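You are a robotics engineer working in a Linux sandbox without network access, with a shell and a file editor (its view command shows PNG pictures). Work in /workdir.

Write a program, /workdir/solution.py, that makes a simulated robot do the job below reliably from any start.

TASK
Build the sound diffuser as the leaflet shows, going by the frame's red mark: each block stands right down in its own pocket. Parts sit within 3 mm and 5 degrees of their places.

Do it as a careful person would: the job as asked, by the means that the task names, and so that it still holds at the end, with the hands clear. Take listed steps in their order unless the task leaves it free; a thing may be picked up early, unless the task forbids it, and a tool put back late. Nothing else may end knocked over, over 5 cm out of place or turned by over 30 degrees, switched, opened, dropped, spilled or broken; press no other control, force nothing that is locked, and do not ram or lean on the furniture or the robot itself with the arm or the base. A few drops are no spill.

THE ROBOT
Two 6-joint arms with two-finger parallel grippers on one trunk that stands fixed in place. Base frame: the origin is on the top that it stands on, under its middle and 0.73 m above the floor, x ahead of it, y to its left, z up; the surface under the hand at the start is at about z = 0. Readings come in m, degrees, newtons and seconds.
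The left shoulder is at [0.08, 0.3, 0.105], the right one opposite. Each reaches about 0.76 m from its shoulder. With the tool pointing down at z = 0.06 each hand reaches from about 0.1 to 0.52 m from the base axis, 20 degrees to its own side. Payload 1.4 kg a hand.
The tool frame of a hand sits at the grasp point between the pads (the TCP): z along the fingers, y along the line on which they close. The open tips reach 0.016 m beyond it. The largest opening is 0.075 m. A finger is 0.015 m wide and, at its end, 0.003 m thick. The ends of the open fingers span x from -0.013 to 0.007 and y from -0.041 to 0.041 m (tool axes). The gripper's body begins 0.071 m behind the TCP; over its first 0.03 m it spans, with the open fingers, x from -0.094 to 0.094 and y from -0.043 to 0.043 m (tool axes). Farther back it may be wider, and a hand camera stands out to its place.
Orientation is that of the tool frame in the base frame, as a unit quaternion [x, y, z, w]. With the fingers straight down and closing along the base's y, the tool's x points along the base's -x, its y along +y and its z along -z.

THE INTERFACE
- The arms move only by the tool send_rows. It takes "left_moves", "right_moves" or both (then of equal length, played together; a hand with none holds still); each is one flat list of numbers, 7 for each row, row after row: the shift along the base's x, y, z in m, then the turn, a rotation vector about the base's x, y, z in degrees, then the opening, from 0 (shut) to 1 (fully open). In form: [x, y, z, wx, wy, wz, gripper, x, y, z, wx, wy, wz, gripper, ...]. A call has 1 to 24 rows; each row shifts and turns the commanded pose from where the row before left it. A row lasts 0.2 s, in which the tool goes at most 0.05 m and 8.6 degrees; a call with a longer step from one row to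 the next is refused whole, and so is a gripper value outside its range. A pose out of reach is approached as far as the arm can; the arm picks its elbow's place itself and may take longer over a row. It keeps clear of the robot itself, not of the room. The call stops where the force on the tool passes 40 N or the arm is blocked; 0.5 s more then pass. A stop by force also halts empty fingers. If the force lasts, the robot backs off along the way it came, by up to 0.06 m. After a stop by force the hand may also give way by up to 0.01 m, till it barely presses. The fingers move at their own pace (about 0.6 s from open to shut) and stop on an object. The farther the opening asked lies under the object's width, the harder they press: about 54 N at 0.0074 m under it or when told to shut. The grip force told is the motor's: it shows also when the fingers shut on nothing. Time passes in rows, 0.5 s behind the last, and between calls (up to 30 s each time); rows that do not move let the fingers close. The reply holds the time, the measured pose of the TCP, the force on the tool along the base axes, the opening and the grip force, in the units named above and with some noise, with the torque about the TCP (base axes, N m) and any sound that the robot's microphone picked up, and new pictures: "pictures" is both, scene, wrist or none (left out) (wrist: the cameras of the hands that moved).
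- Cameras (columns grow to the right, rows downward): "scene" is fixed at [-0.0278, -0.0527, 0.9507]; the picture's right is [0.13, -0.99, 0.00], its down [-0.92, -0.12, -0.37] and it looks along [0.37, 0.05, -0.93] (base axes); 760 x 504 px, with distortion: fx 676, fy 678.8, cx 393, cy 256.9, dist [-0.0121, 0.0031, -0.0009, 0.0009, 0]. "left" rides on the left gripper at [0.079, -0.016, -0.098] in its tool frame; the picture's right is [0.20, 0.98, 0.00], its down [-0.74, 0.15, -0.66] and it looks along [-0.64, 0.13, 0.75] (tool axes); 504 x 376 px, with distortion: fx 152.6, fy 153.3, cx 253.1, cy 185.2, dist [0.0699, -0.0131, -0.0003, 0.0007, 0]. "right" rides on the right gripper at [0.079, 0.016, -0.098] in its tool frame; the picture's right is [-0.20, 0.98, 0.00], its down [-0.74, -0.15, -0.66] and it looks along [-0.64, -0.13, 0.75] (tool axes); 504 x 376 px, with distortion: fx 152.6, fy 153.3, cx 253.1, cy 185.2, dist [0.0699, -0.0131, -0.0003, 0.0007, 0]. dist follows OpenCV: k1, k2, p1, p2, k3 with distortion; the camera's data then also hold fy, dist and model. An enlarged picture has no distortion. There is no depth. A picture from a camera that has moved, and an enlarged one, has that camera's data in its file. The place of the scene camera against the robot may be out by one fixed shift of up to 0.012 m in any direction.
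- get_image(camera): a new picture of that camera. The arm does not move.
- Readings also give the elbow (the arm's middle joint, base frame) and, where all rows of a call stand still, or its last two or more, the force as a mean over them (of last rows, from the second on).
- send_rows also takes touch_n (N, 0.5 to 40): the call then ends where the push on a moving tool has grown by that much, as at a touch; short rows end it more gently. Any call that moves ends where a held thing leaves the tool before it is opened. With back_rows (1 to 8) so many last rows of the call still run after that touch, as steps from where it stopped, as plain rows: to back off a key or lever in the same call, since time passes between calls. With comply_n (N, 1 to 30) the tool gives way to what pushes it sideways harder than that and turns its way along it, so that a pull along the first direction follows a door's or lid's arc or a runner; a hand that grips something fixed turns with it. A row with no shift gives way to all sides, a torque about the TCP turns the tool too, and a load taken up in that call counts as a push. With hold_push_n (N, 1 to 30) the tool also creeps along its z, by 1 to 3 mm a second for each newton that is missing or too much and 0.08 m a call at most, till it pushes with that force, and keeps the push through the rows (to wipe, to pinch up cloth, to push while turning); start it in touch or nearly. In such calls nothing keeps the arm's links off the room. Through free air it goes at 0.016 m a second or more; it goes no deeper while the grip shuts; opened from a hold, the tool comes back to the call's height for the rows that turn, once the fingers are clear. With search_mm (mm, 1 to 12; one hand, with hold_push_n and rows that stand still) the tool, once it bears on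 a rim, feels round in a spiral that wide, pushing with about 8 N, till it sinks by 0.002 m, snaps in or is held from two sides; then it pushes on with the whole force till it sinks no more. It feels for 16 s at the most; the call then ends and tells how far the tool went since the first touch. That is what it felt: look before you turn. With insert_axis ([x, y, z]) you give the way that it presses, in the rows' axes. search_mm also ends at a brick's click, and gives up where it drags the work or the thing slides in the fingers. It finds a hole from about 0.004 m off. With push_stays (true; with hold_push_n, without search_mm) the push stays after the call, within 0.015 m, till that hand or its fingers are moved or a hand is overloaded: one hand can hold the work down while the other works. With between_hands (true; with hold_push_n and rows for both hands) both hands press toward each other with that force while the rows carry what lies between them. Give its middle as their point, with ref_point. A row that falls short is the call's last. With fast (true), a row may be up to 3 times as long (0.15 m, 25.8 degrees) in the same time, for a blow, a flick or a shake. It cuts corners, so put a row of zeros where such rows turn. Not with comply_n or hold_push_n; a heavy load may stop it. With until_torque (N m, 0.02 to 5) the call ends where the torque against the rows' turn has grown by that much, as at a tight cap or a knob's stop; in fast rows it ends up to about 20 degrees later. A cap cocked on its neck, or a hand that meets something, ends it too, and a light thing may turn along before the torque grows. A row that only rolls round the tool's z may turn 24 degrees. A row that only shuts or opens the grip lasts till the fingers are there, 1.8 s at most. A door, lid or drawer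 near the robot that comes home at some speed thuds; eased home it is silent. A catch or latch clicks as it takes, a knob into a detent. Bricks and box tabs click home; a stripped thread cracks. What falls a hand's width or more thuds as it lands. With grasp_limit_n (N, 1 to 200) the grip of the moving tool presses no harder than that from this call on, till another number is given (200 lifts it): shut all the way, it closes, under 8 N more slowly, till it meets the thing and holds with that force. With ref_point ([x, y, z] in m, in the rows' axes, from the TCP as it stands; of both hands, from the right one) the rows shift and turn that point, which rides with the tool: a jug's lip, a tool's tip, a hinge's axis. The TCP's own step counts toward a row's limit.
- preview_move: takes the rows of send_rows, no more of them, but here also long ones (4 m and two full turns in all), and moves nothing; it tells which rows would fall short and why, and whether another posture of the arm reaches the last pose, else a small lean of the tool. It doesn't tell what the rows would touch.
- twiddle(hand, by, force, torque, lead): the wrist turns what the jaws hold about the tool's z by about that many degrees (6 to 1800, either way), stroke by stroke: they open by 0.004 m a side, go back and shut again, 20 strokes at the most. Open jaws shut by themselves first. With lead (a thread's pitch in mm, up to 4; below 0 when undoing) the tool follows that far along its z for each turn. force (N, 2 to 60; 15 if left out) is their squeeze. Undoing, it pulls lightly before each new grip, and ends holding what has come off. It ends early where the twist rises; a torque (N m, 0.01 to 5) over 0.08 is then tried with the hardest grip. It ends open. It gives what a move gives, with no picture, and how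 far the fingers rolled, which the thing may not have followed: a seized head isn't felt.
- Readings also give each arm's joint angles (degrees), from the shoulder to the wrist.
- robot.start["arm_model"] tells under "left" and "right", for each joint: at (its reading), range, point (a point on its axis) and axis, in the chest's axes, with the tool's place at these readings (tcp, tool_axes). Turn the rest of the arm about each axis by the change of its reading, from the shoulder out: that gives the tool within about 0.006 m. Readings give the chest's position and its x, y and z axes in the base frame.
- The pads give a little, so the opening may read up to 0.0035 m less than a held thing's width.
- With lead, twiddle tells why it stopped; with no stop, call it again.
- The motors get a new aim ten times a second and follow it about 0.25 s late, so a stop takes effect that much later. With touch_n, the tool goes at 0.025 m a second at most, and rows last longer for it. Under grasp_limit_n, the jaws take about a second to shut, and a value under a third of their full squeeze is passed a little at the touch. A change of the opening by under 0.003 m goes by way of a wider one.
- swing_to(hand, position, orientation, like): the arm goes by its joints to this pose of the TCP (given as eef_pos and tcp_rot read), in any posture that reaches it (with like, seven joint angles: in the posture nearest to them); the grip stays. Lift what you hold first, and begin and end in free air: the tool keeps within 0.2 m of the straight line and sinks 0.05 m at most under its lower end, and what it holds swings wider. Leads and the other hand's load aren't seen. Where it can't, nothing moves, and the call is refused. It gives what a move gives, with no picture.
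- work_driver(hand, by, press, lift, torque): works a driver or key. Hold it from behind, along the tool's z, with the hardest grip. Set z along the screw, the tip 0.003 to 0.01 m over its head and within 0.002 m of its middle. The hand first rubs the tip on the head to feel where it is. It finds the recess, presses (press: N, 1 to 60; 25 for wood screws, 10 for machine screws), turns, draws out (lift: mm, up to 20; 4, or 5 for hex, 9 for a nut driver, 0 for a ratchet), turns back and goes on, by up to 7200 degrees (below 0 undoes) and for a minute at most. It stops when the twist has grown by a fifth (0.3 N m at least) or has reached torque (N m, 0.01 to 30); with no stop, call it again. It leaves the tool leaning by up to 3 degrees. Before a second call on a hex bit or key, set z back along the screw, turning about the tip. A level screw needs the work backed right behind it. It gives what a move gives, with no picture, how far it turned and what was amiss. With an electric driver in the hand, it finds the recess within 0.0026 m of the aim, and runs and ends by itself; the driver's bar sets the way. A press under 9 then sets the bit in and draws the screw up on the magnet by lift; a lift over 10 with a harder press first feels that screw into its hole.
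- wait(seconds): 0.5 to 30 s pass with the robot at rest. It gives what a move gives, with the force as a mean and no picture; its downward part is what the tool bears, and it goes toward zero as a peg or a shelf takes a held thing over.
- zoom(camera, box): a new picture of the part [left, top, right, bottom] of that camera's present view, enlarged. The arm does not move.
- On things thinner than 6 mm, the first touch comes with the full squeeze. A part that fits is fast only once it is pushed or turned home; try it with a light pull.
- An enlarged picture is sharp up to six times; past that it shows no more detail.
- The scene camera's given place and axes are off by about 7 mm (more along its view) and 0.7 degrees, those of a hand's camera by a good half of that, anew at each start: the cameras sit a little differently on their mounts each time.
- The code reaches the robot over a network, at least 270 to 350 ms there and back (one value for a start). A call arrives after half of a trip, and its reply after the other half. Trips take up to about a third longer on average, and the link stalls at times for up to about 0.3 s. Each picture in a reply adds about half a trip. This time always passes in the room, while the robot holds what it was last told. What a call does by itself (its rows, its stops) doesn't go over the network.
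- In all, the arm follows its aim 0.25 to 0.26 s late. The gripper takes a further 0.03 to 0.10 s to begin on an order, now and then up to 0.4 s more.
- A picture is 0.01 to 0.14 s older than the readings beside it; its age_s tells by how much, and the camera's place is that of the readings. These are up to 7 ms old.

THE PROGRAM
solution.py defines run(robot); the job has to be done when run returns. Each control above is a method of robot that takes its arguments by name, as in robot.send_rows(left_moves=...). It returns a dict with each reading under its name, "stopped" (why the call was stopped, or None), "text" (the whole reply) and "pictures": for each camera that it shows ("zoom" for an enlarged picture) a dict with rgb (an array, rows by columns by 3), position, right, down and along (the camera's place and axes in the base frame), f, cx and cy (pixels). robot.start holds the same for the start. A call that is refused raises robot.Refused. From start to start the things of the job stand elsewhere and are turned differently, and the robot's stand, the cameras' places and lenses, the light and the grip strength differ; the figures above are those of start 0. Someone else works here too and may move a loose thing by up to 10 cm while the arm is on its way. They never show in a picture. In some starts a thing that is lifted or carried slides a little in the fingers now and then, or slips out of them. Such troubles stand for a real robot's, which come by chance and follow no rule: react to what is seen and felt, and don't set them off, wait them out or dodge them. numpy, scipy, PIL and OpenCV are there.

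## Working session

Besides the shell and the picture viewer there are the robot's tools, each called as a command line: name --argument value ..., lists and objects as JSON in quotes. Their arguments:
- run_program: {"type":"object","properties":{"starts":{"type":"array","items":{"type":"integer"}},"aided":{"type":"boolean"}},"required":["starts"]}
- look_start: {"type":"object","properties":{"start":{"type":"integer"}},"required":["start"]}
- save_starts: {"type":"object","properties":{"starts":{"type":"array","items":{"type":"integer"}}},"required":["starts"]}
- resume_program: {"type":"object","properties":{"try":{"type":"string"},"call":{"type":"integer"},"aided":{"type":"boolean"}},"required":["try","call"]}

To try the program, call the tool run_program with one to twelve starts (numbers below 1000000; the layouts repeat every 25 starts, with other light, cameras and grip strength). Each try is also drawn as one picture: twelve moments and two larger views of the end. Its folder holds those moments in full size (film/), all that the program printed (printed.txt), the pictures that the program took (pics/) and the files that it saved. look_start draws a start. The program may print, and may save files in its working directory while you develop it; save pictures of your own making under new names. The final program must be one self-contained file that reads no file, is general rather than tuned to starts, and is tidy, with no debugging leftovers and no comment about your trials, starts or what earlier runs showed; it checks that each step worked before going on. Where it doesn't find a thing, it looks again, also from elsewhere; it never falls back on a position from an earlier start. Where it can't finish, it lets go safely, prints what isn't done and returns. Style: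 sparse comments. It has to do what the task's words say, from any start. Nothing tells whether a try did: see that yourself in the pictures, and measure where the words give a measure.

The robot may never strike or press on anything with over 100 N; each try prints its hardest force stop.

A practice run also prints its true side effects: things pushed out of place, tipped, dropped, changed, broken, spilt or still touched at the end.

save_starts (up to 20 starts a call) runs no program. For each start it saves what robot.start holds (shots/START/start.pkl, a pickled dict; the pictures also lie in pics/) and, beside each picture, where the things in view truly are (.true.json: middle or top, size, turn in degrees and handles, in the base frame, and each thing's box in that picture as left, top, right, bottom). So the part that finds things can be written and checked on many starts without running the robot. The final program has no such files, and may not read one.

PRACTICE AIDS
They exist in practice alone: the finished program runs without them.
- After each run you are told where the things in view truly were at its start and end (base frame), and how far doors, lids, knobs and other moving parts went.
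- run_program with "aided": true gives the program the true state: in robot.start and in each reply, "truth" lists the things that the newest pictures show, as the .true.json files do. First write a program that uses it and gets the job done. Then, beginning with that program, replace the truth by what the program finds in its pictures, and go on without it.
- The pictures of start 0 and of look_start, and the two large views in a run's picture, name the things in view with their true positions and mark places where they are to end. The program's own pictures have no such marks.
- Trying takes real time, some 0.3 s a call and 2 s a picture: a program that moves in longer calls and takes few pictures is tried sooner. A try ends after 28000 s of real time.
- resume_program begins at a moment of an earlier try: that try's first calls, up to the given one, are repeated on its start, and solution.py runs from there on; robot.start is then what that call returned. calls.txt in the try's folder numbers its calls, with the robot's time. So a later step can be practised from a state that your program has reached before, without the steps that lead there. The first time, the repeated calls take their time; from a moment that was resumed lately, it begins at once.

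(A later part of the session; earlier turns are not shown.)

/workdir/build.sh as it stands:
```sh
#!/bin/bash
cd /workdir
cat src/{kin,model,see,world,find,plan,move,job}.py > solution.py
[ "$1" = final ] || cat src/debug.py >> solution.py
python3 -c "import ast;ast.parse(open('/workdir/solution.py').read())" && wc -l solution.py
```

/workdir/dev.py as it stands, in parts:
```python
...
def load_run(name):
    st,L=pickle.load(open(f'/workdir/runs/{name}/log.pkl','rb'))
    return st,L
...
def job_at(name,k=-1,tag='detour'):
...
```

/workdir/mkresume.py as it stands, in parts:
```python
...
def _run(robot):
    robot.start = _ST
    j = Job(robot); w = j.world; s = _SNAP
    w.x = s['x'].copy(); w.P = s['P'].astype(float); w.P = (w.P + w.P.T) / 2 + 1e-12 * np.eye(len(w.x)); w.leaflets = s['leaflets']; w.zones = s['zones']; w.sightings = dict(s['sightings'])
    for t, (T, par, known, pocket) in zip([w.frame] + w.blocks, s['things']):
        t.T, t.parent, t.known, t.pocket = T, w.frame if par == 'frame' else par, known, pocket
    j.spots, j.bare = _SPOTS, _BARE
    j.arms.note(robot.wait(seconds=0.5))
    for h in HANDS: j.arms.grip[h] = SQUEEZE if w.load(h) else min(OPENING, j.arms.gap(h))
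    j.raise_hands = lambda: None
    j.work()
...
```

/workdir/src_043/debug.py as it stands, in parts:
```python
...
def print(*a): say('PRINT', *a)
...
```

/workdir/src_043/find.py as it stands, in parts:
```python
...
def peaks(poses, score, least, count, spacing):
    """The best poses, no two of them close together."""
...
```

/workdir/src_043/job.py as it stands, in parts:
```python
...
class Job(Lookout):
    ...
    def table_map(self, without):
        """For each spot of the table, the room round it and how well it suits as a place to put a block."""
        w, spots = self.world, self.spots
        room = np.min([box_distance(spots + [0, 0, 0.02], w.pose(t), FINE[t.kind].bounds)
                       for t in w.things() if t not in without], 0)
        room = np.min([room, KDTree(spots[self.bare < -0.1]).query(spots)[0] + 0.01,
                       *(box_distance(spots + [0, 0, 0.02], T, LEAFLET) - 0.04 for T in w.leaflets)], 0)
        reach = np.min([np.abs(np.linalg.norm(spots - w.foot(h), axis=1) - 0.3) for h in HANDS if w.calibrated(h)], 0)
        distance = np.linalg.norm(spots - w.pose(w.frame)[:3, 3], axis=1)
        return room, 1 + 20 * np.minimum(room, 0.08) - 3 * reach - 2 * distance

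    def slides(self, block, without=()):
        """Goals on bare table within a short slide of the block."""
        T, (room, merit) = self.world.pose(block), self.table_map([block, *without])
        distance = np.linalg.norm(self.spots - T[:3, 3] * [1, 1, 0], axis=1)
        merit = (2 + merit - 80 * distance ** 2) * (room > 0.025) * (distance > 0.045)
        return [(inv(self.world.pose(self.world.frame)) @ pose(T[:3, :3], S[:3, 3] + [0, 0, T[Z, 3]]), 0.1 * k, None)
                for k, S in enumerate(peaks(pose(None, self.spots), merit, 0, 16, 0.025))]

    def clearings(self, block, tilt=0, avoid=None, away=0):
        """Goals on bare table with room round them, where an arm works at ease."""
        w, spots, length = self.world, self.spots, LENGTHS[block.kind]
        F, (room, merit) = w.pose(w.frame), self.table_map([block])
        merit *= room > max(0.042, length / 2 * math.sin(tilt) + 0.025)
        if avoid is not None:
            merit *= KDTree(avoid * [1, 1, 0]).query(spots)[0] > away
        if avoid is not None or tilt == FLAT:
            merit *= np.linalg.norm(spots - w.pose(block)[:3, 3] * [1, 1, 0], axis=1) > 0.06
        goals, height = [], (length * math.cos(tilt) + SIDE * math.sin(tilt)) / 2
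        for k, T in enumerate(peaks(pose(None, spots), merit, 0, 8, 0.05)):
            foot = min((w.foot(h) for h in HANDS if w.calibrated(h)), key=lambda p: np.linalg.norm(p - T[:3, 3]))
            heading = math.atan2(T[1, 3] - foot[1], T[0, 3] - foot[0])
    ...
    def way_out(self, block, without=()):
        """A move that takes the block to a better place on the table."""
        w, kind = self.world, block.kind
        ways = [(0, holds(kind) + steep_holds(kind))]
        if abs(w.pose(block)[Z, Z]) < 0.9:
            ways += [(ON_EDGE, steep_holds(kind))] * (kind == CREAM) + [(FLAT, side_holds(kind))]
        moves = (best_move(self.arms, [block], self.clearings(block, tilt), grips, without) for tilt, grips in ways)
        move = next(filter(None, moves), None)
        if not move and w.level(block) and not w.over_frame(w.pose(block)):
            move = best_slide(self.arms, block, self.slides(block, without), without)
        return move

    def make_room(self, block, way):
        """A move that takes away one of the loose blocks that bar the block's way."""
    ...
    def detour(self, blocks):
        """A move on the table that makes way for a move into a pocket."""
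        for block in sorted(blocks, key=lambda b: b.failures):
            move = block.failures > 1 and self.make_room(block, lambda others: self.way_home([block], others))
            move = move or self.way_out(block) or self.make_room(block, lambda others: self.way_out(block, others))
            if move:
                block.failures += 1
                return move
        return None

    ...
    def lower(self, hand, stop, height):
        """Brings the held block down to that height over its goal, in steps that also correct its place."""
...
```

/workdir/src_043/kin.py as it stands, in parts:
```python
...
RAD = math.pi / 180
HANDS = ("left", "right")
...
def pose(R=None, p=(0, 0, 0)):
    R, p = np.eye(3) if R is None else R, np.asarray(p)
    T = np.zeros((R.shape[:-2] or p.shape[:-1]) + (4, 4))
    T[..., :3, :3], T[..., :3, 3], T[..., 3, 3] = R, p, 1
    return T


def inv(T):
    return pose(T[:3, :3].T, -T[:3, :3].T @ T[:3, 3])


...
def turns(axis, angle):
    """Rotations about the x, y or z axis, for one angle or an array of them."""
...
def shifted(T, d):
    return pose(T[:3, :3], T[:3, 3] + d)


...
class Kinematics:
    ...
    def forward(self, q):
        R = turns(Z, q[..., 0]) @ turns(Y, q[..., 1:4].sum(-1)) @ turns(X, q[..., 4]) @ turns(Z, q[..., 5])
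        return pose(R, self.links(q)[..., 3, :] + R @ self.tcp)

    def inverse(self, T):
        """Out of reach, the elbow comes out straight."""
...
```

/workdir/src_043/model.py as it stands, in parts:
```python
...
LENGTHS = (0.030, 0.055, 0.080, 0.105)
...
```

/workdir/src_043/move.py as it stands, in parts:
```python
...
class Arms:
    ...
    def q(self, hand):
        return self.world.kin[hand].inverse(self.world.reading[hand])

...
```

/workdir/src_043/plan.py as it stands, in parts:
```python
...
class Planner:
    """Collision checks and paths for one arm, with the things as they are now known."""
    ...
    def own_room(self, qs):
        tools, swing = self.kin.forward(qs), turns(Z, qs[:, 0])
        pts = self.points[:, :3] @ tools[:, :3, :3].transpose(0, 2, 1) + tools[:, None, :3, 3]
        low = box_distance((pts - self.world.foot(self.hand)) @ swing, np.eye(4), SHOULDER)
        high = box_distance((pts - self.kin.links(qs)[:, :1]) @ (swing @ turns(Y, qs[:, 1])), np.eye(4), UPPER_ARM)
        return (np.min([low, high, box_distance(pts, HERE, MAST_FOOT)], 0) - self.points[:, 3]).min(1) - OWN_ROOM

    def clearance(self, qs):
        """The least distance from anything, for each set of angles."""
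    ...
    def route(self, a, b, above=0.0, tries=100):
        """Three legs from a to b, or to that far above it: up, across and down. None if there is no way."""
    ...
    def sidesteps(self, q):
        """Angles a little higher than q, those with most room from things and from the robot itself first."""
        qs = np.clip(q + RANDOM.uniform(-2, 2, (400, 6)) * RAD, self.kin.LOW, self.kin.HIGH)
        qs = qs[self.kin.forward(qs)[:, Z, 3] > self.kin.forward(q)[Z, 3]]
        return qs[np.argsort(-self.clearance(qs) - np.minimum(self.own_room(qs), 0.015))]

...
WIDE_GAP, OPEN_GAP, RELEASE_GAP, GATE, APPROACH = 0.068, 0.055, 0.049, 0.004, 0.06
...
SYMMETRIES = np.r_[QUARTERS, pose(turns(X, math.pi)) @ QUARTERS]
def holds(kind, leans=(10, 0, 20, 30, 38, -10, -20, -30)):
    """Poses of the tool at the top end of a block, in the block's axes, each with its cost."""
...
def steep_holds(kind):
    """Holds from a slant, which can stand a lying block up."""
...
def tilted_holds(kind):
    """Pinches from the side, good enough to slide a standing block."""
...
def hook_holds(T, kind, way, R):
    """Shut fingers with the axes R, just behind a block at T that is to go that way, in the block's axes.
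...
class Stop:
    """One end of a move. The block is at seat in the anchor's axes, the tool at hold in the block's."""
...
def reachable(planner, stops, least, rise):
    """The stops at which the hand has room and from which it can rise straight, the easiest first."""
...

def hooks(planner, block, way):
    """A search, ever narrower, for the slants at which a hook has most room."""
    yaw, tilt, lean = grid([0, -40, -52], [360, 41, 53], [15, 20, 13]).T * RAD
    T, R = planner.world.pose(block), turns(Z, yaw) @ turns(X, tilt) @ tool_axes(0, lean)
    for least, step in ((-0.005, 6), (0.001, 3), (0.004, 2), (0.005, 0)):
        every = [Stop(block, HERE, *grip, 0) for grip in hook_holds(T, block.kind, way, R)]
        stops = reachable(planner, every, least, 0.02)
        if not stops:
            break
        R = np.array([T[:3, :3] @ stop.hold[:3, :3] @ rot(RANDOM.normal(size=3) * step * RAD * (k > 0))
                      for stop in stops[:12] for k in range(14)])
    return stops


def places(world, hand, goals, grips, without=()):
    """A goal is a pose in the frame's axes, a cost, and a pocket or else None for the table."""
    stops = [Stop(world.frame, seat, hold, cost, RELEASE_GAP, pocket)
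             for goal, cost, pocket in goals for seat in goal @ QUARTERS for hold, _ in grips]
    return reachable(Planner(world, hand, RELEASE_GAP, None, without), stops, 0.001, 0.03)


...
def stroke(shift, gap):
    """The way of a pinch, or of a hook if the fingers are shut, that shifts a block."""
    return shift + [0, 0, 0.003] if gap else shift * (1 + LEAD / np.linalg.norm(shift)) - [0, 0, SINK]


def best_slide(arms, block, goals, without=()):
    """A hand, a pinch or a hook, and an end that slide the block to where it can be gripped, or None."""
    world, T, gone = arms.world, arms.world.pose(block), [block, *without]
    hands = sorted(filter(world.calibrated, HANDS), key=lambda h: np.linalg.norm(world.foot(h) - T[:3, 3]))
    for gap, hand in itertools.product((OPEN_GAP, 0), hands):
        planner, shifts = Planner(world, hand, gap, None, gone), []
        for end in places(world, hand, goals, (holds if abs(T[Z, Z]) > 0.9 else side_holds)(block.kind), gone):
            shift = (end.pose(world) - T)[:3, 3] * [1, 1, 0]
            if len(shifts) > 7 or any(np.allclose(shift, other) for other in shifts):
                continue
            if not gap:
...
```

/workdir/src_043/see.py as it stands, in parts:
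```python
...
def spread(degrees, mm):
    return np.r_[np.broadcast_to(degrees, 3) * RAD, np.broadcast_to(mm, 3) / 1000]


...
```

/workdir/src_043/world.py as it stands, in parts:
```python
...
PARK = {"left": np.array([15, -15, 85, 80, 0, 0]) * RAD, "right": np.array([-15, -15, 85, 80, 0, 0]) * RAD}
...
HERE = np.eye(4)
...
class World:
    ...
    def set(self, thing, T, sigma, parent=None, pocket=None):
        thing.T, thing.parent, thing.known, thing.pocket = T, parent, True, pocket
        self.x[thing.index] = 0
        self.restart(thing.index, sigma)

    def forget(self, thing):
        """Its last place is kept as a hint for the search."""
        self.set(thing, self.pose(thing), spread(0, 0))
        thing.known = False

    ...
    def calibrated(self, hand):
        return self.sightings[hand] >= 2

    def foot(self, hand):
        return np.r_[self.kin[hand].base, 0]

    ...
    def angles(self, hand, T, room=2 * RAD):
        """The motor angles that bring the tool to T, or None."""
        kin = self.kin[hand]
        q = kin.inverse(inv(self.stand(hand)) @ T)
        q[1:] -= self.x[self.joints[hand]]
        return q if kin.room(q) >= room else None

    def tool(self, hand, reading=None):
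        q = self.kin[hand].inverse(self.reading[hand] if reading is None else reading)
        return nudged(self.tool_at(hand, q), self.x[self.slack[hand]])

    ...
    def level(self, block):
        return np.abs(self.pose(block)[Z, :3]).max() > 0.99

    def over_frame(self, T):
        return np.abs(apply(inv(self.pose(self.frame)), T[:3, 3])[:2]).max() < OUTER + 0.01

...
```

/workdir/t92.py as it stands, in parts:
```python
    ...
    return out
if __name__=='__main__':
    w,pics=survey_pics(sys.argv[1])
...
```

```bash
cd /workdir && cat > t120.py <<'EOF'
exec(open('dev.py').read())
def setup(kind=1):
    j,w,st,L=job_at('045_start83012',8,'pick')
    for l in L:
        if l[0]=='bare': j.spots,j.bare=l[4],l[5]
    for h in HANDS: w.reading[h]=w.kin[h].forward(PARK[h])
    def allows(h,c,g):
        c=np.array(c); kin=w.kin[h]; n=turns(Z,c[0][0])@[-.003,0,-.002]
        qs=np.array([kin.inverse(shifted(kin.forward(q),n)) for q in c])
        return Planner(w,h,g).own_room(qs).min()>0
    j.arms.allows=allows
    b=[b for b in w.blocks if b.kind==kind][0]
    for o in w.blocks:
        if o is not b and not o.pocket and np.linalg.norm(w.pose(o)[:2,3]-[.149,-.292])<.02: w.forget(o)
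    return j,w,b
def put(w,b,x,y,yaw):
    w.set(b,pose(turns(Z,yaw*RAD),[x,y,LENGTHS[b.kind]/2]),spread([0.1,0.1,1],[1,1,.3]))
def what(m): return '-' if not m else ('G' if m[1].hold is m[2].hold else 'P' if m[1].gap else 'H')+m[0][0]
if __name__=='__main__':
    j,w,b=setup()
    put(w,b,.143,.298,-17)
    t=time.time(); m=j.detour([b]); print(what(m),time.time()-t)
    for r in (.075,.08,.085,.09):
        row=[]
        for yaw in (-30,-15,0,15,30,45):
            put(w,b,.06+r,.298,yaw); row.append(what(j.way_out(b)))
        print(r,row,flush=True)
EOF
time python3 t120.py
```

```text
- 13.923084497451782
0.075 ['-', '-', '-', '-', '-', '-']
0.08 ['-', '-', '-', '-', '-', '-']
0.085 ['-', '-', '-', 'Pl', '-', '-']
0.09 ['-', '-', '-', '-', '-', '-']
real	2m53.905s
user	2m51.570s
sys	0m1.754s
```

```bash
cd /workdir && cat > t121.py <<'EOF'
exec(open('t120.py').read().split("if __name__")[0])
j,w,b=setup()
put(w,b,.143,.298,-17)
T=w.pose(b)
print('slides',[((w.pose(w.frame)@g[0])[:2,3]*1000).round().tolist() for g in j.slides(b)])
for hand in HANDS:
    pl=Planner(w,hand,0,None,[b])
    for a in range(-100,101,20):
        way=turns(Z,a*RAD)[:,0]
        s=hooks(pl,b,way)
        if not s: print(hand,a,None); continue
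        qs=np.array([x.q for x in s]); k=pl.own_room(qs).argmax()
        print(hand,a,len(s),'best own',(pl.own_room(qs[[0,k]])*1000).round(1),'clear',(pl.clearance(qs[[0,k]])*1000).round(1),(qs[0]/RAD).round(),(s[0].tool(w)[:3,3]*1000).round())
for hand in HANDS:
    pl=Planner(w,hand,OPEN_GAP,None,[b])
    for name,gr in (('tilted',tilted_holds(1)),('steep',steep_holds(1)),('holds',holds(1))):
        s=reachable(pl,[Stop(b,turn,*g,OPEN_GAP) for turn,g in itertools.product(SYMMETRIES,gr)],-0.02,0.02)
        if not s: print(hand,name,None); continue
        qs=np.array([x.q for x in s]); c=pl.clearance(qs); k=np.argsort(-c)[:3]
        print(hand,name,len(s),(c[k]*1000).round(1),(pl.own_room(qs[k])*1000).round(1),(qs[k[0]]/RAD).round())
EOF
time python3 t121.py
```

```text
slides [[150.0, 248.0], [170.0, 228.0], [150.0, 348.0], [150.0, 208.0], [90.0, 268.0], [190.0, 288.0], [130.0, 228.0], [110.0, 248.0], [190.0, 248.0], [150.0, 168.0], [190.0, 208.0], [170.0, 188.0], [50.0, 268.0], [130.0, 188.0], [190.0, 328.0], [210.0, 308.0]]
left -100 153 best own [ 1. 15.] clear [11.   9.7] [  8. -19. 145.  71.  -4.  49.] [125. 355.  40.]
left -80 155 best own [3.1 7.4] clear [13.1  5. ] [-12. -10. 147.  73. -38. -63.] [129. 358.  37.]
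left -60 77 best own [-1.   0.5] clear [9.  7.8] [-10. -10. 148.  73. -36. -58.] [116. 358.  37.]
left -40 None
left -20 None
left 0 None
left 20 None
left 40 159 best own [3.  7.9] clear [12.9 10.1] [-64.  -3. 142.  74.  -5.  35.] [117. 267.  40.]
left 60 168 best own [12.6 18.2] clear [16.8 20.2] [-89.  12. 143.  76. -37. -66.] [125. 260.  33.]
left 80 165 best own [12.7 18.3] clear [17.   8.6] [-87.  14. 142.  75. -39. -64.] [134. 257.  33.]
left 100 167 best own [ 4.3 22.1] clear [14.3  8.7] [-74.  -2. 143.  71. -38. -57.] [146. 257.  36.]
right -100 135 best own [164.4 175.9] clear [13.6 12.8] [ 73.  67.  38.  21. -41.  24.] [142. 351.  36.]
right -80 None
right -60 None
right -40 None
right -20 None
right 0 None
right 20 None
right 40 146 best own [ 90.  101.2] clear [10.6  9.1] [ 77.  37.  90.  -2. -33.   0.] [116. 264.  38.]
right 60 168 best own [134.9 149.8] clear [14.4 12.9] [ 78.  34. 103. -10.  -9.  91.] [119. 264.  35.]
right 80 162 best own [ 83.6 104.6] clear [14.9 21.9] [ 86.  32. 117. -41.  18.  65.] [132. 258.  34.]
right 100 150 best own [ 85.  128.3] clear [19.8 10.1] [ 84.  32. 116. -32.  21.  96.] [147. 254.  33.]
left tilted 171 [-1.  -1.2 -2.6] [-11.  -11.2 -12.6] [-62.  -1. 142.  77. -13.  45.]
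left steep 9 [ -9.2 -12.9 -14.1] [-19.2 -22.9 -24.1] [-78.  10. 144.  74. -23.  19.]
left holds 2 [-14.9 -16. ] [-24.9 -26. ] [-10.   1. 133.  77.  -4.   5.]
right tilted 31 [-5.  -7.4 -8.7] [92.2 92.8 90.2] [ 81.  34. 102. -23.  -3.  25.]
right steep 3 [-12.8 -18.1 -18.3] [ 94.4 100.4  91.9] [ 86.  34. 100. -20.   9.  10.]
right holds None
real	0m6.171s
user	0m6.205s
sys	0m0.148s
```

```bash
cd /workdir && cat > t122.py <<'EOF'
exec(open('t120.py').read().split("if __name__")[0])
import collections
def why_slide(arms, block, goals, without=()):
    world, T, gone = arms.world, arms.world.pose(block), [block, *without]
    hands = sorted(filter(world.calibrated, HANDS), key=lambda h: np.linalg.norm(world.foot(h) - T[:3, 3]))
    for gap, hand in itertools.product((0,), hands):
        planner, shifts = Planner(world, hand, gap, None, gone), []
        for end in places(world, hand, goals, (holds if abs(T[Z, Z]) > 0.9 else side_holds)(block.kind), gone):
            shift = (end.pose(world) - T)[:3, 3] * [1, 1, 0]
            if any(np.allclose(shift, other) for other in shifts):
                continue
            starts = hooks(planner, block, shift / np.linalg.norm(shift))
            shifts.append(shift); C=collections.Counter()
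            for start in starts[:16]:
                tool = start.tool(world)
                path, aims = ([world.angles(hand, shifted(tool, t * step)) for t in np.linspace(0, 1, 12)] for step in (shift, stroke(shift, gap)))
                if any(q is None for q in path + aims): C['angles']+=1; continue
                load = block.kind, inv(tool) @ shifted(T, [0, 0, 0.012])
                room = Planner(world, hand, gap, load, gone).clearance(path)
                column, empty = Planner(world, hand, gap, None, without).column(start.q, APPROACH)
                if not room.min() > min(0.008, room[0] - 0.001): C['room %.0f'%(room.min()*1000)]+=1
                elif not planner.clearance(aims).min() > 0: C['aims']+=1
                elif not empty[0] > 0: C['empty']+=1
                elif not min(len(column), len(planner.column(path[-1], APPROACH)[0])) > 3: C['column']+=1
                elif not planner.route(arms.q(hand), start.q, APPROACH, 20): C['route']+=1
                elif not arms.allows(hand, aims[::-2] + column, gap): C['allows %.0f'%(1000*planner.own_room(np.array(aims+column)).min())]+=1
                else: C['OK']+=1
            print(hand,(shift*1000).round(),round(end.cost,1),dict(C))
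j,w,b=setup()
put(w,b,.143,.298,-17)
why_slide(j.arms,b,j.slides(b))
EOF
time python3 t122.py
```

```text
left [  7. -50.   0.] 0.0 {'room 1': 3, 'room 2': 7, 'room -3': 1, 'room 3': 1, 'room -6': 2, 'room -5': 1, 'room 0': 1}
left [ 27. -70.   0.] 0.1 {'room -11': 2, 'room -10': 1, 'room -8': 5, 'room -5': 2, 'room -3': 2, 'room -4': 2, 'room -9': 1, 'room -6': 1}
left [  7. -90.   0.] 0.3 {'room -2': 3, 'room -0': 3, 'room 2': 2, 'room -4': 2, 'room 0': 1, 'room 1': 2, 'room -1': 3}
left [ 47. -10.   0.] 0.5 {}
left [-13. -70.   0.] 0.6 {'room -30': 1, 'room -32': 2, 'room -33': 1, 'room -34': 2, 'room -31': 1, 'room -37': 1, 'room -39': 2, 'room -35': 2, 'room -40': 2, 'room -29': 1, 'room -27': 1}
left [ 47. -50.   0.] 0.8 {}
left [   7. -130.    0.] 0.9 {'room 0': 1, 'room 3': 4, 'room 2': 4, 'room 1': 6, 'room -0': 1}
left [ 47. -90.   0.] 1.0 {'room -12': 1, 'room -11': 2, 'room -10': 4, 'room -9': 2, 'room -13': 1, 'room -8': 3, 'room -6': 1, 'room -4': 1, 'room -7': 1}
left [  27. -110.    0.] 1.1 {'room -11': 1, 'room -12': 2, 'room -8': 3, 'room -6': 2, 'room -15': 1, 'room -13': 1, 'room -14': 3, 'room -2': 1, 'room -5': 1, 'room -9': 1}
left [ -13. -110.   -0.] 1.3 {'room -3': 1, 'room 0': 1, 'room 5': 1, 'room 4': 3, 'room 6': 2, 'room 2': 2, 'room 7': 1, 'column': 1, 'empty': 1, 'room 3': 1, 'room -1': 1, 'room 8': 1}
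left [47. 30.  0.] 1.4 {'room 5': 2, 'route': 13, 'room -1': 1}
left [67. 10.  0.] 2.4 {}
right [ 27. -70.   0.] 0.1 {}
right [  7. -90.   0.] 0.3 {'room -6': 3, 'room -5': 1, 'room -7': 5, 'room -4': 2, 'room -2': 2, 'room -8': 2, 'room -10': 1}
right [ 47. -50.   0.] 0.8 {}
right [   7. -130.    0.] 0.9 {'room -15': 3, 'room -14': 2, 'room -10': 2, 'room -9': 2, 'room -11': 2, 'room -6': 1, 'room -8': 1, 'room -7': 2, 'room -13': 1}
right [  27. -110.    0.] 1.1 {}
right [ -13. -110.   -0.] 1.3 {'room -1': 1, 'room 2': 2, 'room -3': 4, 'room 5': 2, 'room 3': 6, 'room -4': 1}
right [ 47. -90.   0.] 1.9 {}
right [  7. -50.   0.] 2.2 {}
right [-13. -70.   0.] 3.1 {'room 4': 1, 'room 2': 2, 'route': 4, 'room -1': 1, 'empty': 2, 'room 3': 3, 'room 5': 3}
real	0m13.273s
user	0m13.335s
sys	0m0.140s
```

```bash
cd /workdir && cat > t123.py <<'EOF'
exec(open('t120.py').read().split("if __name__")[0])
j,w,b=setup()
put(w,b,.143,.298,-17)
pl=Planner(w,'left',0,None,[b])
for sh in ([.047,.03,0],[.027,.05,0]):
    sh=np.array(sh)
    for s in hooks(pl,b,sh/np.linalg.norm(sh))[:4]:
        col,room=pl.column(s.q,.4)
        print((s.q/RAD).round(),len(col),(room*1000).round(),(pl.own_room(np.array(col))*1000).round(), [pl.route(j.arms.q('left'),s.q,APPROACH,n) is not None for n in (0,20,100)])
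        q=col[min(6,len(col)-1)]; out=[]
        for k in range(6):
            q=pl.sidesteps(q)[0]; out.append(pl.clearance([q])[0])
        print('   ',(np.array(out)*1000).round(),(q/RAD).round())
im=top(w,[j.spots[j.bare<-.1]],c=(.25,.15),s=1000)
cv2.imwrite('m.png',im[...,::-1])
EOF
time python3 t123.py
```

```text
[-73.   1. 142.  74.  -7.  31.] 5 [7. 7. 7. 6. 6.] [-2. -2. -3. -4. -4.] [False, False, False]
    [17. 28. 36. 44. 54. 63.] [-71. -12. 127.  84. -18.  41.]
[-72.  -3. 143.  74.  -6.  34.] 5 [7. 6. 5. 5. 5.] [-3. -4. -5. -5. -5.] [False, False, False]
    [16. 28. 39. 49. 57. 64.] [-68. -11. 127.  83. -15.  43.]
[-71.   2. 142.  74.  -6.  34.] 5 [6. 6. 6. 6. 6.] [ 1. -1. -3. -3. -4.] [False, False, False]
    [16. 27. 38. 47. 53. 60.] [-69. -12. 127.  84. -13.  42.]
[-74.   0. 143.  74.  -7.  32.] 5 [6. 6. 6. 6. 6.] [-1. -3. -4. -4. -4.] [False, False, False]
    [16. 28. 38. 46. 53. 61.] [-71.  -9. 127.  85. -14.  42.]
[-89.  10. 143.  76. -38. -68.] 4 [16. 16. 17. 17.] [10.  8.  8.  7.] [True, True, True]
    [23. 29. 33. 39. 46. 54.] [-84.  -2. 131.  85. -40. -74.]
[-90.  11. 143.  76. -38. -69.] 4 [16. 16. 17. 17.] [9. 8. 8. 7.] [True, True, True]
    [24. 30. 35. 42. 48. 56.] [-84.  -6. 131.  82. -38. -68.]
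[-85.  11. 142.  75. -36. -63.] 4 [19. 19. 20. 20.] [16. 13. 11. 11.] [True, True, True]
    [27. 32. 36. 42. 49. 55.] [-82.  -2. 129.  86. -37. -67.]
[-86.  10. 142.  76. -37. -66.] 4 [18. 18. 19. 19.] [13. 12. 11. 10.] [True, True, True]
    [26. 32. 38. 43. 49. 57.] [-83.  -2. 129.  86. -37. -73.]
real	0m10.504s
user	0m10.634s
sys	0m0.064s
```

View /workdir/m.png

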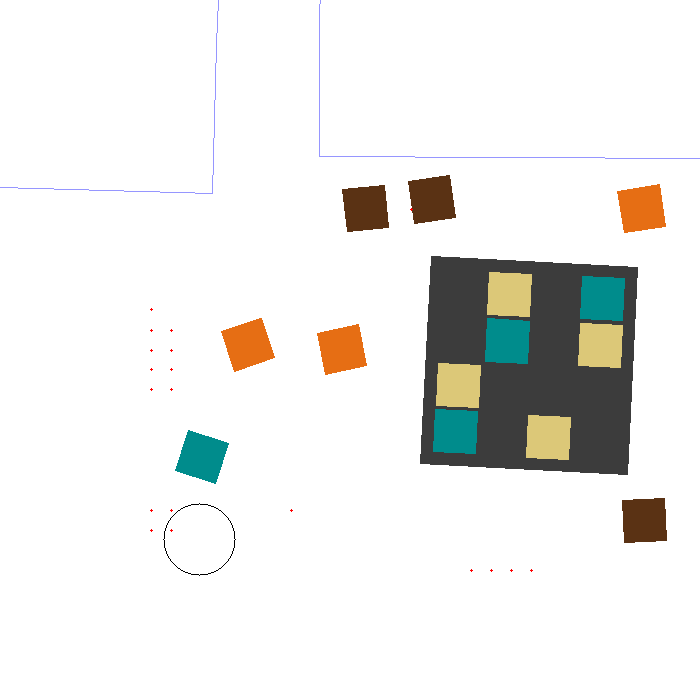

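```bash
cd /workdir && python3 - <<'EOF'
p='src/plan.py'; s=open(p).read()
s=s.replace('''def best_slide(arms, block, goals, without=()):
    """A hand, a pinch or a hook, and an end that slide the block to where it can be gripped, or None."""
''','''def best_slide(arms, block, goals, without=(), partway=False):
    """A hand, a pinch or a hook, and an end that slide the block to a goal, or None.
    Unless it is only to go partway, the block must be fit to grip there."""
''')
s=s.replace('''        for end in places(world, hand, goals, (holds if abs(T[Z, Z]) > 0.9 else side_holds)(block.kind), gone):
''','''        ends = ([Stop(world.frame, seat, HERE, cost, gap) for seat, cost, _ in goals] if partway else
                places(world, hand, goals, (holds if abs(T[Z, Z]) > 0.9 else side_holds)(block.kind), gone))
        for end in ends:
''')
open(p,'w').write(s)
p='src/job.py'; s=open(p).read()
s=s.replace('''        reach = np.min([np.abs(np.linalg.norm(spots - w.foot(h), axis=1) - 0.3) for h in HANDS if w.calibrated(h)], 0)
        distance = np.linalg.norm(spots - w.pose(w.frame)[:3, 3], axis=1)
        return room, 1 + 20 * np.minimum(room, 0.08) - 3 * reach - 2 * distance

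    def slides(self, block, without=()):
        """Goals on bare table within a short slide of the block."""
        T, (room, merit) = self.world.pose(block), self.table_map([block, *without])
        distance = np.linalg.norm(self.spots - T[:3, 3] * [1, 1, 0], axis=1)
        merit = (2 + merit - 80 * distance ** 2) * (room > 0.025) * (distance > 0.045)
        return [(inv(self.world.pose(self.world.frame)) @ pose(T[:3, :3], S[:3, 3] + [0, 0, T[Z, 3]]), 0.1 * k, None)
                for k, S in enumerate(peaks(pose(None, self.spots), merit, 0, 16, 0.025))]
''','''        distance = np.linalg.norm(spots - w.pose(w.frame)[:3, 3], axis=1)
        return room, 1 + 20 * np.minimum(room, 0.08) - 3 * self.strain(spots) - 2 * distance

    def strain(self, spots):
        """How far points of the table are from where an arm works at ease."""
        feet = [self.world.foot(h) for h in HANDS if self.world.calibrated(h)]
        return np.min([np.abs(np.linalg.norm(spots - foot, axis=-1) - 0.3) for foot in feet], 0)

    def slide_out(self, block, without=(), partway=False):
        """A slide to bare table nearby, or only partway toward easier reach."""
        w, T = self.world, self.world.pose(block)
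        if not w.level(block) or w.over_frame(T):
            return None
        place, (room, merit) = T[:3, 3] * [1, 1, 0], self.table_map([block, *without])
        distance, gain = np.linalg.norm(self.spots - place, axis=1), self.strain(place) - self.strain(self.spots)
        if partway:
            merit = gain * (gain > 0.006) * (0.015 < distance) * (distance < 0.045)
        else:
            merit = (2 + merit - 80 * distance ** 2) * (distance > 0.045)
        spots = peaks(pose(None, self.spots), merit * (room > 0.025), 0, 16, 0.015 if partway else 0.025)
        goals = [(inv(w.pose(w.frame)) @ shifted(T, S[:3, 3] - place), 0.1 * k, None) for k, S in enumerate(spots)]
        return best_slide(self.arms, block, goals, without, partway)
''')
s=s.replace('''        move = next(filter(None, moves), None)
        if not move and w.level(block) and not w.over_frame(w.pose(block)):
            move = best_slide(self.arms, block, self.slides(block, without), without)
        return move
''','''        return next(filter(None, moves), None) or self.slide_out(block, without)
''')
s=s.replace('''            move = move or self.way_out(block) or self.make_room(block, lambda others: self.way_out(block, others))
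''','''            for way in (lambda gone: self.way_out(block, gone), lambda gone: self.slide_out(block, gone, True)):
                move = move or way([]) or self.make_room(block, way)
''')
open(p,'w').write(s)
EOF
grep -n "def peaks" -A14 src/find.py
cat > t124.py <<'EOF'
exec(open('t120.py').read().split("if __name__")[0])
j,w,b=setup(int(sys.argv[1]))
for bearing in eval(sys.argv[2]):
  for r in (.07,.077,.084,.091,.098):
    row=[]
    for yaw in (-30,-8,15,37):
        put(w,b,.06+r*math.cos(bearing*RAD),.3+r*math.sin(bearing*RAD),yaw+bearing); m=j.way_out(b); m2=m or j.slide_out(b,(),True)
        row.append(what(m) if m else what(m2).lower()+(str(((m2[2].pose(w)-w.pose(b))[:2,3]*1000).round().astype(int)) if m2 else ''))
    print(bearing,r,row,flush=True)
EOF
(python3 t124.py 1 "[0]" > o1.txt &  python3 t124.py 0 "[-30]" > o2.txt; wait); cat o1.txt o2.txt
```

```text
18:def peaks(poses, score, least, count, spacing):
19-    """The best poses, no two of them close together."""
20-    found = []
21-    while len(found) < count and len(score) and score.max() > least:
22-        found.append(poses[score.argmax()])
23-        score = score * (np.linalg.norm(poses[:, :3, 3] - found[-1][:3, 3], axis=1) > spacing)
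24-    return found
25-
26-
27-def frame_guesses(pic, least=0.2):
28-    """Poses of the frame that put its mark on something red and fit the picture."""
29-    places = grid([0.0, -0.8, RIM], [0.6, 0.8, RIM + 1e-3], 0.004)
30-    like, in_view = pic.colour_at(places, RED)
31-    places = places[(like > 0.5) & in_view]
32-    places = places[RANDOM.permutation(len(places))[:250]]
0 0.07 ['-', '-', '-', '-']
0 0.077 ['-', '-', '-', '-']
0 0.084 ['hr[ 6 28]', 'hl[ 6 28]', 'Pl', 'hl[26 28]']
0 0.091 ['-', '-', '-', 'pl[19  8]']
0 0.098 ['hl[ 12 -12]', 'Pl', 'Hl', 'hl[ 12 -32]']
-30 0.07 ['pr[ 29 -17]', 'hl[-11 -37]', '-', '-']
-30 0.077 ['Hr', 'Hl', 'Hl', 'hr[23  7]']
-30 0.084 ['Hl', 'hl[37 10]', 'Hl', 'Hl']
-30 0.091 ['Gr', 'Hl', 'Hl', 'Hl']
-30 0.098 ['Gr', 'Hl', 'Hl', 'Pl']
```

```bash
cd /workdir && cat > t122.py <<'EOF'
exec(open('t120.py').read().split("if __name__")[0])
import collections
def best_slide(arms, block, goals, without=(), partway=False):
    world, T, gone = arms.world, arms.world.pose(block), [block, *without]
    hands = sorted(filter(world.calibrated, HANDS), key=lambda h: np.linalg.norm(world.foot(h) - T[:3, 3]))
    for gap, hand in itertools.product((OPEN_GAP,0), hands):
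        planner, shifts = Planner(world, hand, gap, None, gone), []
        ends = ([Stop(world.frame, seat, HERE, cost, gap) for seat, cost, _ in goals] if partway else
                places(world, hand, goals, (holds if abs(T[Z, Z]) > 0.9 else side_holds)(block.kind), gone))
        for end in ends:
            shift = (end.pose(world) - T)[:3, 3] * [1, 1, 0]
            if len(shifts)>7 or any(np.allclose(shift, other) for other in shifts):
                continue
            if not gap: starts = hooks(planner, block, shift / np.linalg.norm(shift))
            elif not shifts:
                grips = itertools.product(SYMMETRIES, tilted_holds(block.kind))
                starts = reachable(planner, [Stop(block, turn, *grip, gap) for turn, grip in grips], 0.008, 0.02)
            shifts.append(shift); C=collections.Counter()
            for start in starts[:16]:
                tool = start.tool(world)
                path, aims = ([world.angles(hand, shifted(tool, t * step)) for t in np.linspace(0, 1, 12)] for step in (shift, stroke(shift, gap)))
                if any(q is None for q in path + aims): C['angles']+=1; continue
                load = block.kind, inv(tool) @ shifted(T, [0, 0, 0.012])
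                room = Planner(world, hand, gap, load, gone).clearance(path)
                column, empty = Planner(world, hand, gap, None, without).column(start.q, APPROACH)
                if not room.min() > min(0.008, room[0] - 0.001): C['room']+=1
                elif not planner.clearance(aims).min() > 0: C['aims']+=1
                elif not empty[0] > 0: C['empty']+=1
                elif not min(len(column), len(planner.column(path[-1], APPROACH)[0])) > 3: C['column %d %d'%(len(column), len(planner.column(path[-1], APPROACH)[0]))]+=1
                elif not planner.route(arms.q(hand), start.q, APPROACH, 20): C['route']+=1
                elif not arms.allows(hand, aims[::-2] + column, gap): C['allows %.0f'%(1000*planner.own_room(np.array(aims+column)).min())]+=1
                else: C['OK']+=1
            if C: print(gap,hand,(shift*1000).round(),round(end.cost,1),dict(C))
j,w,b=setup()
for r,yaw in ((.091,-8),(.091,15),(.077,-8)):
    put(w,b,.06+r,.3,yaw); print('==',r,yaw)
    j.slide_out(b); print('partway'); j.slide_out(b,(),True)
EOF
time python3 t122.py
```

```text
== 0.091 -8
0.055 left [ -1. -52.   0.] 0.0 {'room': 2, 'allows -2': 1}
0.055 left [ 19. -72.   0.] 0.2 {'room': 3}
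0.055 left [ -1. -92.   0.] 0.4 {'room': 3}
0.055 left [-21. -72.   0.] 0.5 {'room': 2, 'allows -2': 1}
0.055 left [ 39. -92.   0.] 0.8 {'room': 3}
0.055 left [  -1. -132.    0.] 0.9 {'room': 3}
0.055 left [  19. -112.    0.] 1.0 {'room': 3}
0.055 left [ 39. -32.   0.] 1.0 {'room': 3}
0 left [ -1. -52.   0.] 0.0 {'room': 12, 'allows 1': 1, 'OK': 1, 'allows 0': 1, 'empty': 1}
0 left [ 19. -72.   0.] 0.2 {'room': 16}
0 left [ -1. -92.   0.] 0.4 {'room': 15, 'empty': 1}
0 left [-21. -72.   0.] 0.5 {'room': 16}
0 left [ 39. -92.   0.] 0.8 {'room': 16}
0 left [  -1. -132.    0.] 0.9 {'room': 16}
0 left [  19. -112.    0.] 1.0 {'room': 16}
0 left [ 39. -32.   0.] 1.0 {'room': 16}
0 right [ -1. -92.   0.] 0.4 {'room': 16}
0 right [  -1. -132.    0.] 0.9 {'room': 16}
0 right [  19. -112.    0.] 1.0 {'room': 16}
0 right [ -21. -112.   -0.] 1.5 {'room': 16}
0 right [-21. -72.   0.] 1.8 {'room': 16}
partway
0.055 left [ 39. -12.   0.] 0.0 {'room': 3}
0.055 left [39.  8.  0.] 0.1 {'room': 3}
0.055 left [ 19. -32.  -0.] 0.2 {'room': 3}
0.055 left [19. 28.  0.] 0.3 {'room': 3}
0.055 left [ 19. -12.   0.] 0.4 {'room': 3}
0.055 left [19.  8.  0.] 0.5 {'room': 3}
0 left [ 19. -32.  -0.] 0.2 {'room': 12, 'aims': 3, 'empty': 1}
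0 left [19. 28.  0.] 0.3 {'room': 16}
0 left [19.  8.  0.] 0.5 {'allows -3': 2, 'room': 8, 'route': 5, 'allows -4': 1}
0 right [39.  8.  0.] 0.1 {'aims': 9, 'column 2 7': 7}
0 right [19. 28.  0.] 0.3 {'room': 16}
0 right [19.  8.  0.] 0.5 {'column 2 7': 6, 'column 2 6': 7, 'aims': 3}
== 0.091 15
0.055 left [ -1. -52.   0.] 0.0 {'allows -2': 1, 'room': 2, 'allows -1': 1}
0.055 left [ 19. -72.   0.] 0.2 {'room': 2, 'allows -1': 2}
0.055 left [ -1. -92.   0.] 0.4 {'allows -1': 2, 'room': 2}
0.055 left [ 39. -32.   0.] 0.6 {'room': 4}
0.055 left [ 39. -92.   0.] 0.8 {'room': 4}
0.055 left [  -1. -132.    0.] 0.9 {'allows -1': 2, 'room': 2}
0.055 left [  19. -112.    0.] 1.0 {'room': 3, 'allows -1': 1}
0.055 left [ -21. -112.   -0.] 1.5 {'room': 4}
0.055 right [ 19. -72.   0.] 0.2 {'room': 1}
0.055 right [ -1. -92.   0.] 0.4 {'room': 1}
0.055 right [ -1. -52.   0.] 0.6 {'room': 1}
0.055 right [ 39. -92.   0.] 0.8 {'room': 1}
0.055 right [  -1. -132.    0.] 0.9 {'room': 1}
0.055 right [  19. -112.    0.] 1.0 {'room': 1}
0.055 right [ -21. -112.   -0.] 1.5 {'room': 1}
0.055 right [-21. -72.   0.] 2.7 {'room': 1}
0 left [ -1. -52.   0.] 0.0 {'room': 16}
0 left [ 19. -72.   0.] 0.2 {'room': 16}
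0 left [ -1. -92.   0.] 0.4 {'room': 16}
0 left [ 39. -32.   0.] 0.6 {'room': 16}
0 left [ 39. -92.   0.] 0.8 {'room': 16}
0 left [  -1. -132.    0.] 0.9 {'room': 9, 'aims': 3, 'empty': 2, 'column 7 2': 1, 'column 6 2': 1}
0 left [  19. -112.    0.] 1.0 {'room': 16}
0 left [ -21. -112.   -0.] 1.5 {'room': 16}
0 right [ 19. -72.   0.] 0.2 {'room': 9}
0 right [ -1. -92.   0.] 0.4 {'room': 16}
0 right [ -1. -52.   0.] 0.6 {'room': 16}
0 right [  -1. -132.    0.] 0.9 {'room': 16}
0 right [  19. -112.    0.] 1.0 {'room': 16}
0 right [ -21. -112.   -0.] 1.5 {'room': 16}
0 right [-21. -72.   0.] 2.7 {'room': 16}
partway
0.055 left [ 39. -12.   0.] 0.0 {'room': 4}
0.055 left [39.  8.  0.] 0.1 {'room': 4}
0.055 left [ 19. -32.  -0.] 0.2 {'room': 2, 'allows -1': 2}
0.055 left [19. 28.  0.] 0.3 {'room': 4}
0.055 left [ 19. -12.   0.] 0.4 {'room': 2, 'allows -1': 2}
0.055 left [19.  8.  0.] 0.5 {'room': 4}
0.055 right [ 39. -12.   0.] 0.0 {'room': 1}
0.055 right [39.  8.  0.] 0.1 {'room': 1}
0.055 right [ 19. -32.  -0.] 0.2 {'room': 1}
0.055 right [19. 28.  0.] 0.3 {'room': 1}
0.055 right [ 19. -12.   0.] 0.4 {'room': 1}
0.055 right [19.  8.  0.] 0.5 {'room': 1}
0 left [ 19. -32.  -0.] 0.2 {'room': 12, 'allows -3': 4}
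0 left [19. 28.  0.] 0.3 {'room': 16}
0 left [19.  8.  0.] 0.5 {'allows -3': 5, 'room': 8, 'allows -1': 2, 'allows -2': 1}
0 right [39.  8.  0.] 0.1 {'column 2 7': 13, 'aims': 3}
0 right [19. 28.  0.] 0.3 {'room': 16}
0 right [19.  8.  0.] 0.5 {'column 2 7': 16}
== 0.077 -8
0 left [ 13. -52.   0.] 0.0 {'room': 16}
0 left [ 33. -72.   0.] 0.3 {'room': 16}
0 left [ 13. -92.   0.] 0.5 {'room': 16}
0 left [ -7. -72.   0.] 0.7 {'room': 16}
0 left [  13. -132.    0.] 1.1 {'room': 16}
0 left [ 53. -92.   0.] 1.2 {'room': 16}
0 left [  33. -112.    0.] 1.3 {'room': 16}
0 right [  -7. -112.   -0.] 1.5 {'room': 11, 'aims': 5}
partway
0 left [ 13. -32.   0.] 0.3 {'room': 7, 'aims': 3, 'empty': 6}
0 left [13. 28.  0.] 0.4 {'room': 16}
0 right [33. 28.  0.] 0.0 {'aims': 6}
0 right [13. 28.  0.] 0.4 {'route': 10, 'room': 6}
real	0m44.804s
user	0m44.833s
sys	0m0.128s
```

```bash
cd /workdir && python3 - <<'EOF'
p='src/plan.py'; s=open(p).read()
s=s.replace('''def hooks(planner, block, way):
    """A search, ever narrower, for the slants at which a hook has most room."""
''','''def hooks(planner, block, shift):
    """A search, ever narrower, for the slants at which a hook has most room all along its way."""
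''')
s=s.replace('''        every = [Stop(block, HERE, *grip, 0) for grip in hook_holds(T, block.kind, way, R)]
        stops = reachable(planner, every, least, 0.02)
        if not stops:
''','''        stops = [Stop(block, HERE, *grip, 0) for grip in hook_holds(T, block.kind, shift / np.linalg.norm(shift), R)]
        for share in (1, 0.5, 0):
            for stop in stops:
                stop.seat = inv(T) @ shifted(T, share * shift)
            stops = reachable(planner, stops, least, 0.02)
        if not stops:
''')
s=s.replace("hooks(planner, block, shift / np.linalg.norm(shift))","hooks(planner, block, shift)")
open(p,'w').write(s)
EOF
sed -i 's|hooks(planner, block, shift / np.linalg.norm(shift))|hooks(planner, block, shift)|' t122.py
(time python3 t124.py 1 "[0]" > o1.txt &  python3 t122.py | grep -v "^0.055" > o2.txt; wait); cat o1.txt o2.txt
```

```text
0 0.07 ['-', '-', '-', '-']
0 0.077 ['Hl', 'hl[13 28]', 'hl[13 28]', 'hl[13 28]']
0 0.084 ['Hl', 'hl[26 28]', 'Pl', 'Hr']
0 0.091 ['Hr', 'Hr', 'hl[19 28]', 'pl[19  8]']
0 0.098 ['Hl', 'Pl', 'hl[32 28]', 'hl[32 28]']
== 0.091 -8
0 left [ -1. -52.   0.] 0.0 {'allows 0': 2, 'allows 1': 1, 'allows -0': 2, 'allows -1': 5, 'empty': 2, 'allows -3': 1, 'allows -4': 1, 'allows 3': 1, 'allows -2': 1}
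0 left [ 19. -72.   0.] 0.2 {'allows -5': 3, 'allows -4': 3, 'allows -2': 4, 'allows -1': 2, 'allows -3': 2, 'route': 1, 'allows -6': 1}
0 left [ -1. -92.   0.] 0.4 {'column 7 3': 11, 'empty': 1, 'allows -4': 2, 'allows -2': 1, 'room': 1}
0 left [-21. -72.   0.] 0.5 {'column 7 3': 12, 'allows -2': 1, 'allows -3': 1, 'allows -4': 1, 'allows -1': 1}
0 left [ 39. -92.   0.] 0.8 {'aims': 2}
0 left [  -1. -132.    0.] 0.9 {'allows -6': 2, 'allows -3': 6, 'allows -5': 4, 'room': 1, 'allows -4': 1, 'allows -2': 2}
0 left [  19. -112.    0.] 1.0 {'allows -5': 4, 'allows -4': 5, 'room': 2, 'allows -3': 3, 'allows -6': 1, 'allows -2': 1}
0 right [ -1. -92.   0.] 0.4 {'column 1 7': 11, 'column 2 7': 3, 'room': 2}
0 right [ -21. -112.   -0.] 1.5 {'room': 9, 'route': 7}
0 right [-21. -72.   0.] 1.8 {'room': 13, 'column 2 7': 3}
partway
0 left [ 19. -32.  -0.] 0.2 {'empty': 12, 'allows -2': 1, 'allows -3': 2, 'aims': 1}
0 left [19. 28.  0.] 0.3 {'allows 1': 1, 'OK': 13, 'allows 0': 1, 'allows -1': 1}
0 left [19.  8.  0.] 0.5 {'route': 15, 'empty': 1}
0 right [39.  8.  0.] 0.1 {'column 2 7': 16}
0 right [19. 28.  0.] 0.3 {'OK': 5, 'route': 11}
0 right [19.  8.  0.] 0.5 {'column 2 6': 14, 'column 2 7': 2}
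== 0.091 15
0 left [ -1. -52.   0.] 0.0 {'allows -1': 4, 'empty': 6, 'allows -3': 1, 'allows 2': 2, 'allows -2': 2, 'column 6 3': 1}
0 left [ 19. -72.   0.] 0.2 {'allows -2': 3, 'allows -4': 3, 'allows -3': 9, 'allows -5': 1}
0 left [ -1. -92.   0.] 0.4 {'column 7 3': 12, 'allows -4': 2, 'empty': 1, 'room': 1}
0 left [ 39. -92.   0.] 0.8 {'allows -4': 3, 'aims': 8, 'room': 4, 'allows -5': 1}
0 left [  -1. -132.    0.] 0.9 {'allows -5': 5, 'allows -4': 3, 'room': 7, 'allows -3': 1}
0 left [  19. -112.    0.] 1.0 {'allows -3': 7, 'room': 2, 'allows -6': 2, 'allows -5': 2, 'allows -2': 1, 'allows -4': 2}
0 left [ -21. -112.   -0.] 1.5 {'column 7 3': 11, 'room': 2}
0 right [ -1. -92.   0.] 0.4 {'column 2 7': 9, 'room': 4, 'column 1 7': 3}
0 right [ -1. -52.   0.] 0.6 {'column 1 6': 4, 'column 1 5': 2, 'room': 4, 'column 2 6': 5, 'column 2 7': 1}
0 right [ -21. -112.   -0.] 1.5 {'room': 15, 'empty': 1}
0 right [-21. -72.   0.] 2.7 {'room': 12, 'column 2 7': 3, 'column 3 7': 1}
partway
0 left [ 19. -32.  -0.] 0.2 {'allows -2': 2, 'allows -3': 6, 'allows -4': 5, 'allows -1': 2, 'allows -5': 1}
0 left [19. 28.  0.] 0.3 {'allows -0': 1, 'OK': 12, 'allows 2': 1, 'allows 0': 1, 'allows -1': 1}
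0 left [19.  8.  0.] 0.5 {'allows -2': 2, 'allows -3': 13, 'route': 1}
0 right [39.  8.  0.] 0.1 {'column 2 7': 16}
0 right [19. 28.  0.] 0.3 {'route': 16}
0 right [19.  8.  0.] 0.5 {'column 2 7': 16}
== 0.077 -8
0 left [ 13. -52.   0.] 0.0 {'route': 2, 'allows -5': 2, 'room': 4, 'aims': 7, 'allows -6': 1}
0 left [ 13. -92.   0.] 0.5 {'room': 6}
0 left [ -7. -72.   0.] 0.7 {'room': 16}
0 left [  13. -132.    0.] 1.1 {'room': 3, 'column 6 3': 1}
0 right [  -7. -112.   -0.] 1.5 {'empty': 7, 'aims': 1}
partway
0 left [33. 28.  0.] 0.0 {'aims': 2}
0 left [ 13. -32.   0.] 0.3 {'empty': 14, 'route': 1, 'allows -4': 1}
0 left [13. 28.  0.] 0.4 {'allows 1': 2, 'OK': 9, 'allows -1': 2, 'allows 2': 1, 'allows -0': 2}
0 right [33. 28.  0.] 0.0 {'aims': 8}
0 right [13. 28.  0.] 0.4 {'route': 16}
real	4m3.701s
user	3m59.245s
sys	0m0.671s
```

```bash
cd /workdir && python3 - <<'EOF'
exec(open('dev.py').read())
st,L=load_run('045_start83012'); print([l[1] for l in L if l[0]=='pick'][8])
open('/tmp/n','w').write(str([l[1] for l in L if l[0]=='pick'][8]))
EOF
python3 mkresume.py 045_start83012 $(cat /tmp/n) 12 && sed -i 's/^    j.raise_hands = lambda: None/    j.raise_hands = lambda: None; w.set(w.blocks[4], pose(turns(Z, -17 * RAD), [.143, .298, .0275]), NUDGED); w.set(w.blocks[13], pose(turns(Z, 8 * RAD), [.338, -.407, .0525]), NUDGED); j.find_again(w.blocks[4])/' solution.py && tail -2 solution.py
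```

```text
210
2230 solution.py
    j.raise_hands = lambda: None; w.set(w.blocks[4], pose(turns(Z, -17 * RAD), [.143, .298, .0275]), NUDGED); w.set(w.blocks[13], pose(turns(Z, 8 * RAD), [.338, -.407, .0525]), NUDGED); j.find_again(w.blocks[4])
    j.work()
```

resume_program --try "044_start83012" --call 348

```text
start 83012: the program ran to its end; ended at 981 s after 242 calls; force stops 0; side effects: none; picture: runs/046_start83012/film.png
truly, at the start (base frame, m): diffuser frame middle [0.238, -0.028, 0.016], turned -92.0 degrees; short block middle [0.063, -0.078, 0.015], turned 106.0 degrees; short block middle [0.138, 0.137, 0.015], turned -55.0 degrees; short block middle [0.413, 0.249, 0.015], turned -91.0 degrees; short block middle [0.325, 0.14, 0.015], turned -97.0 degrees; medium block middle [0.344, -0.206, 0.028], turned -78.0 degrees; medium block middle [0.265, -0.188, 0.028], turned -130.0 degrees; medium block middle [0.172, 0.244, 0.028], turned -107.0 degrees; medium block middle [0.155, -0.29, 0.028], turned -75.0 degrees; long block middle [0.395, -0.138, 0.04], turned -80.0 degrees; long block middle [0.252, 0.16, 0.04], turned -78.0 degrees; long block middle [0.255, 0.255, 0.04], turned -71.0 degrees; long block middle [0.361, -0.297, 0.04], turned -96.0 degrees; extra long block middle [0.444, -0.291, 0.053], turned -115.0 degrees; extra long block middle [0.084, -0.145, 0.053], turned -87.0 degrees; extra long block middle [0.402, 0.072, 0.053], turned -81.0 degrees
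truly, at the end (base frame, m): diffuser frame middle [0.238, -0.028, 0.016], turned -92.0 degrees; short block middle [0.167, -0.048, 0.033], turned 88.0 degrees; short block middle [0.309, -0.007, 0.033], turned -2.0 degrees; short block middle [0.218, 0.044, 0.033], turned -93.0 degrees; short block middle [0.258, -0.098, 0.033], turned -93.0 degrees; medium block middle [0.171, 0.046, 0.046], turned -2.0 degrees; medium block middle [0.305, -0.1, 0.046], turned -92.0 degrees; medium block middle [0.152, 0.347, 0.028], turned -99.0 degrees; medium block middle [0.263, -0.005, 0.046], turned -2.0 degrees; long block middle [0.395, -0.138, 0.04], turned -80.0 degrees; long block middle [0.252, 0.16, 0.04], turned -78.0 degrees; long block middle [0.255, 0.255, 0.04], turned -71.0 degrees; long block middle [0.361, -0.297, 0.04], turned -96.0 degrees; extra long block middle [0.444, -0.291, 0.053], turned -115.0 degrees; extra long block middle [0.338, -0.407, 0.053], turned -172.0 degrees; extra long block middle [0.402, 0.072, 0.053], turned -81.0 degrees
seated 7 calls 242 sim 981.2 real 544 cpu 135 troubles ['medium block: no clear way', 'medium block: the arm falls short', 'medium block: no clear way', 'medium block: no way to move it is found', 'medium block: no way to move it is found']
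```

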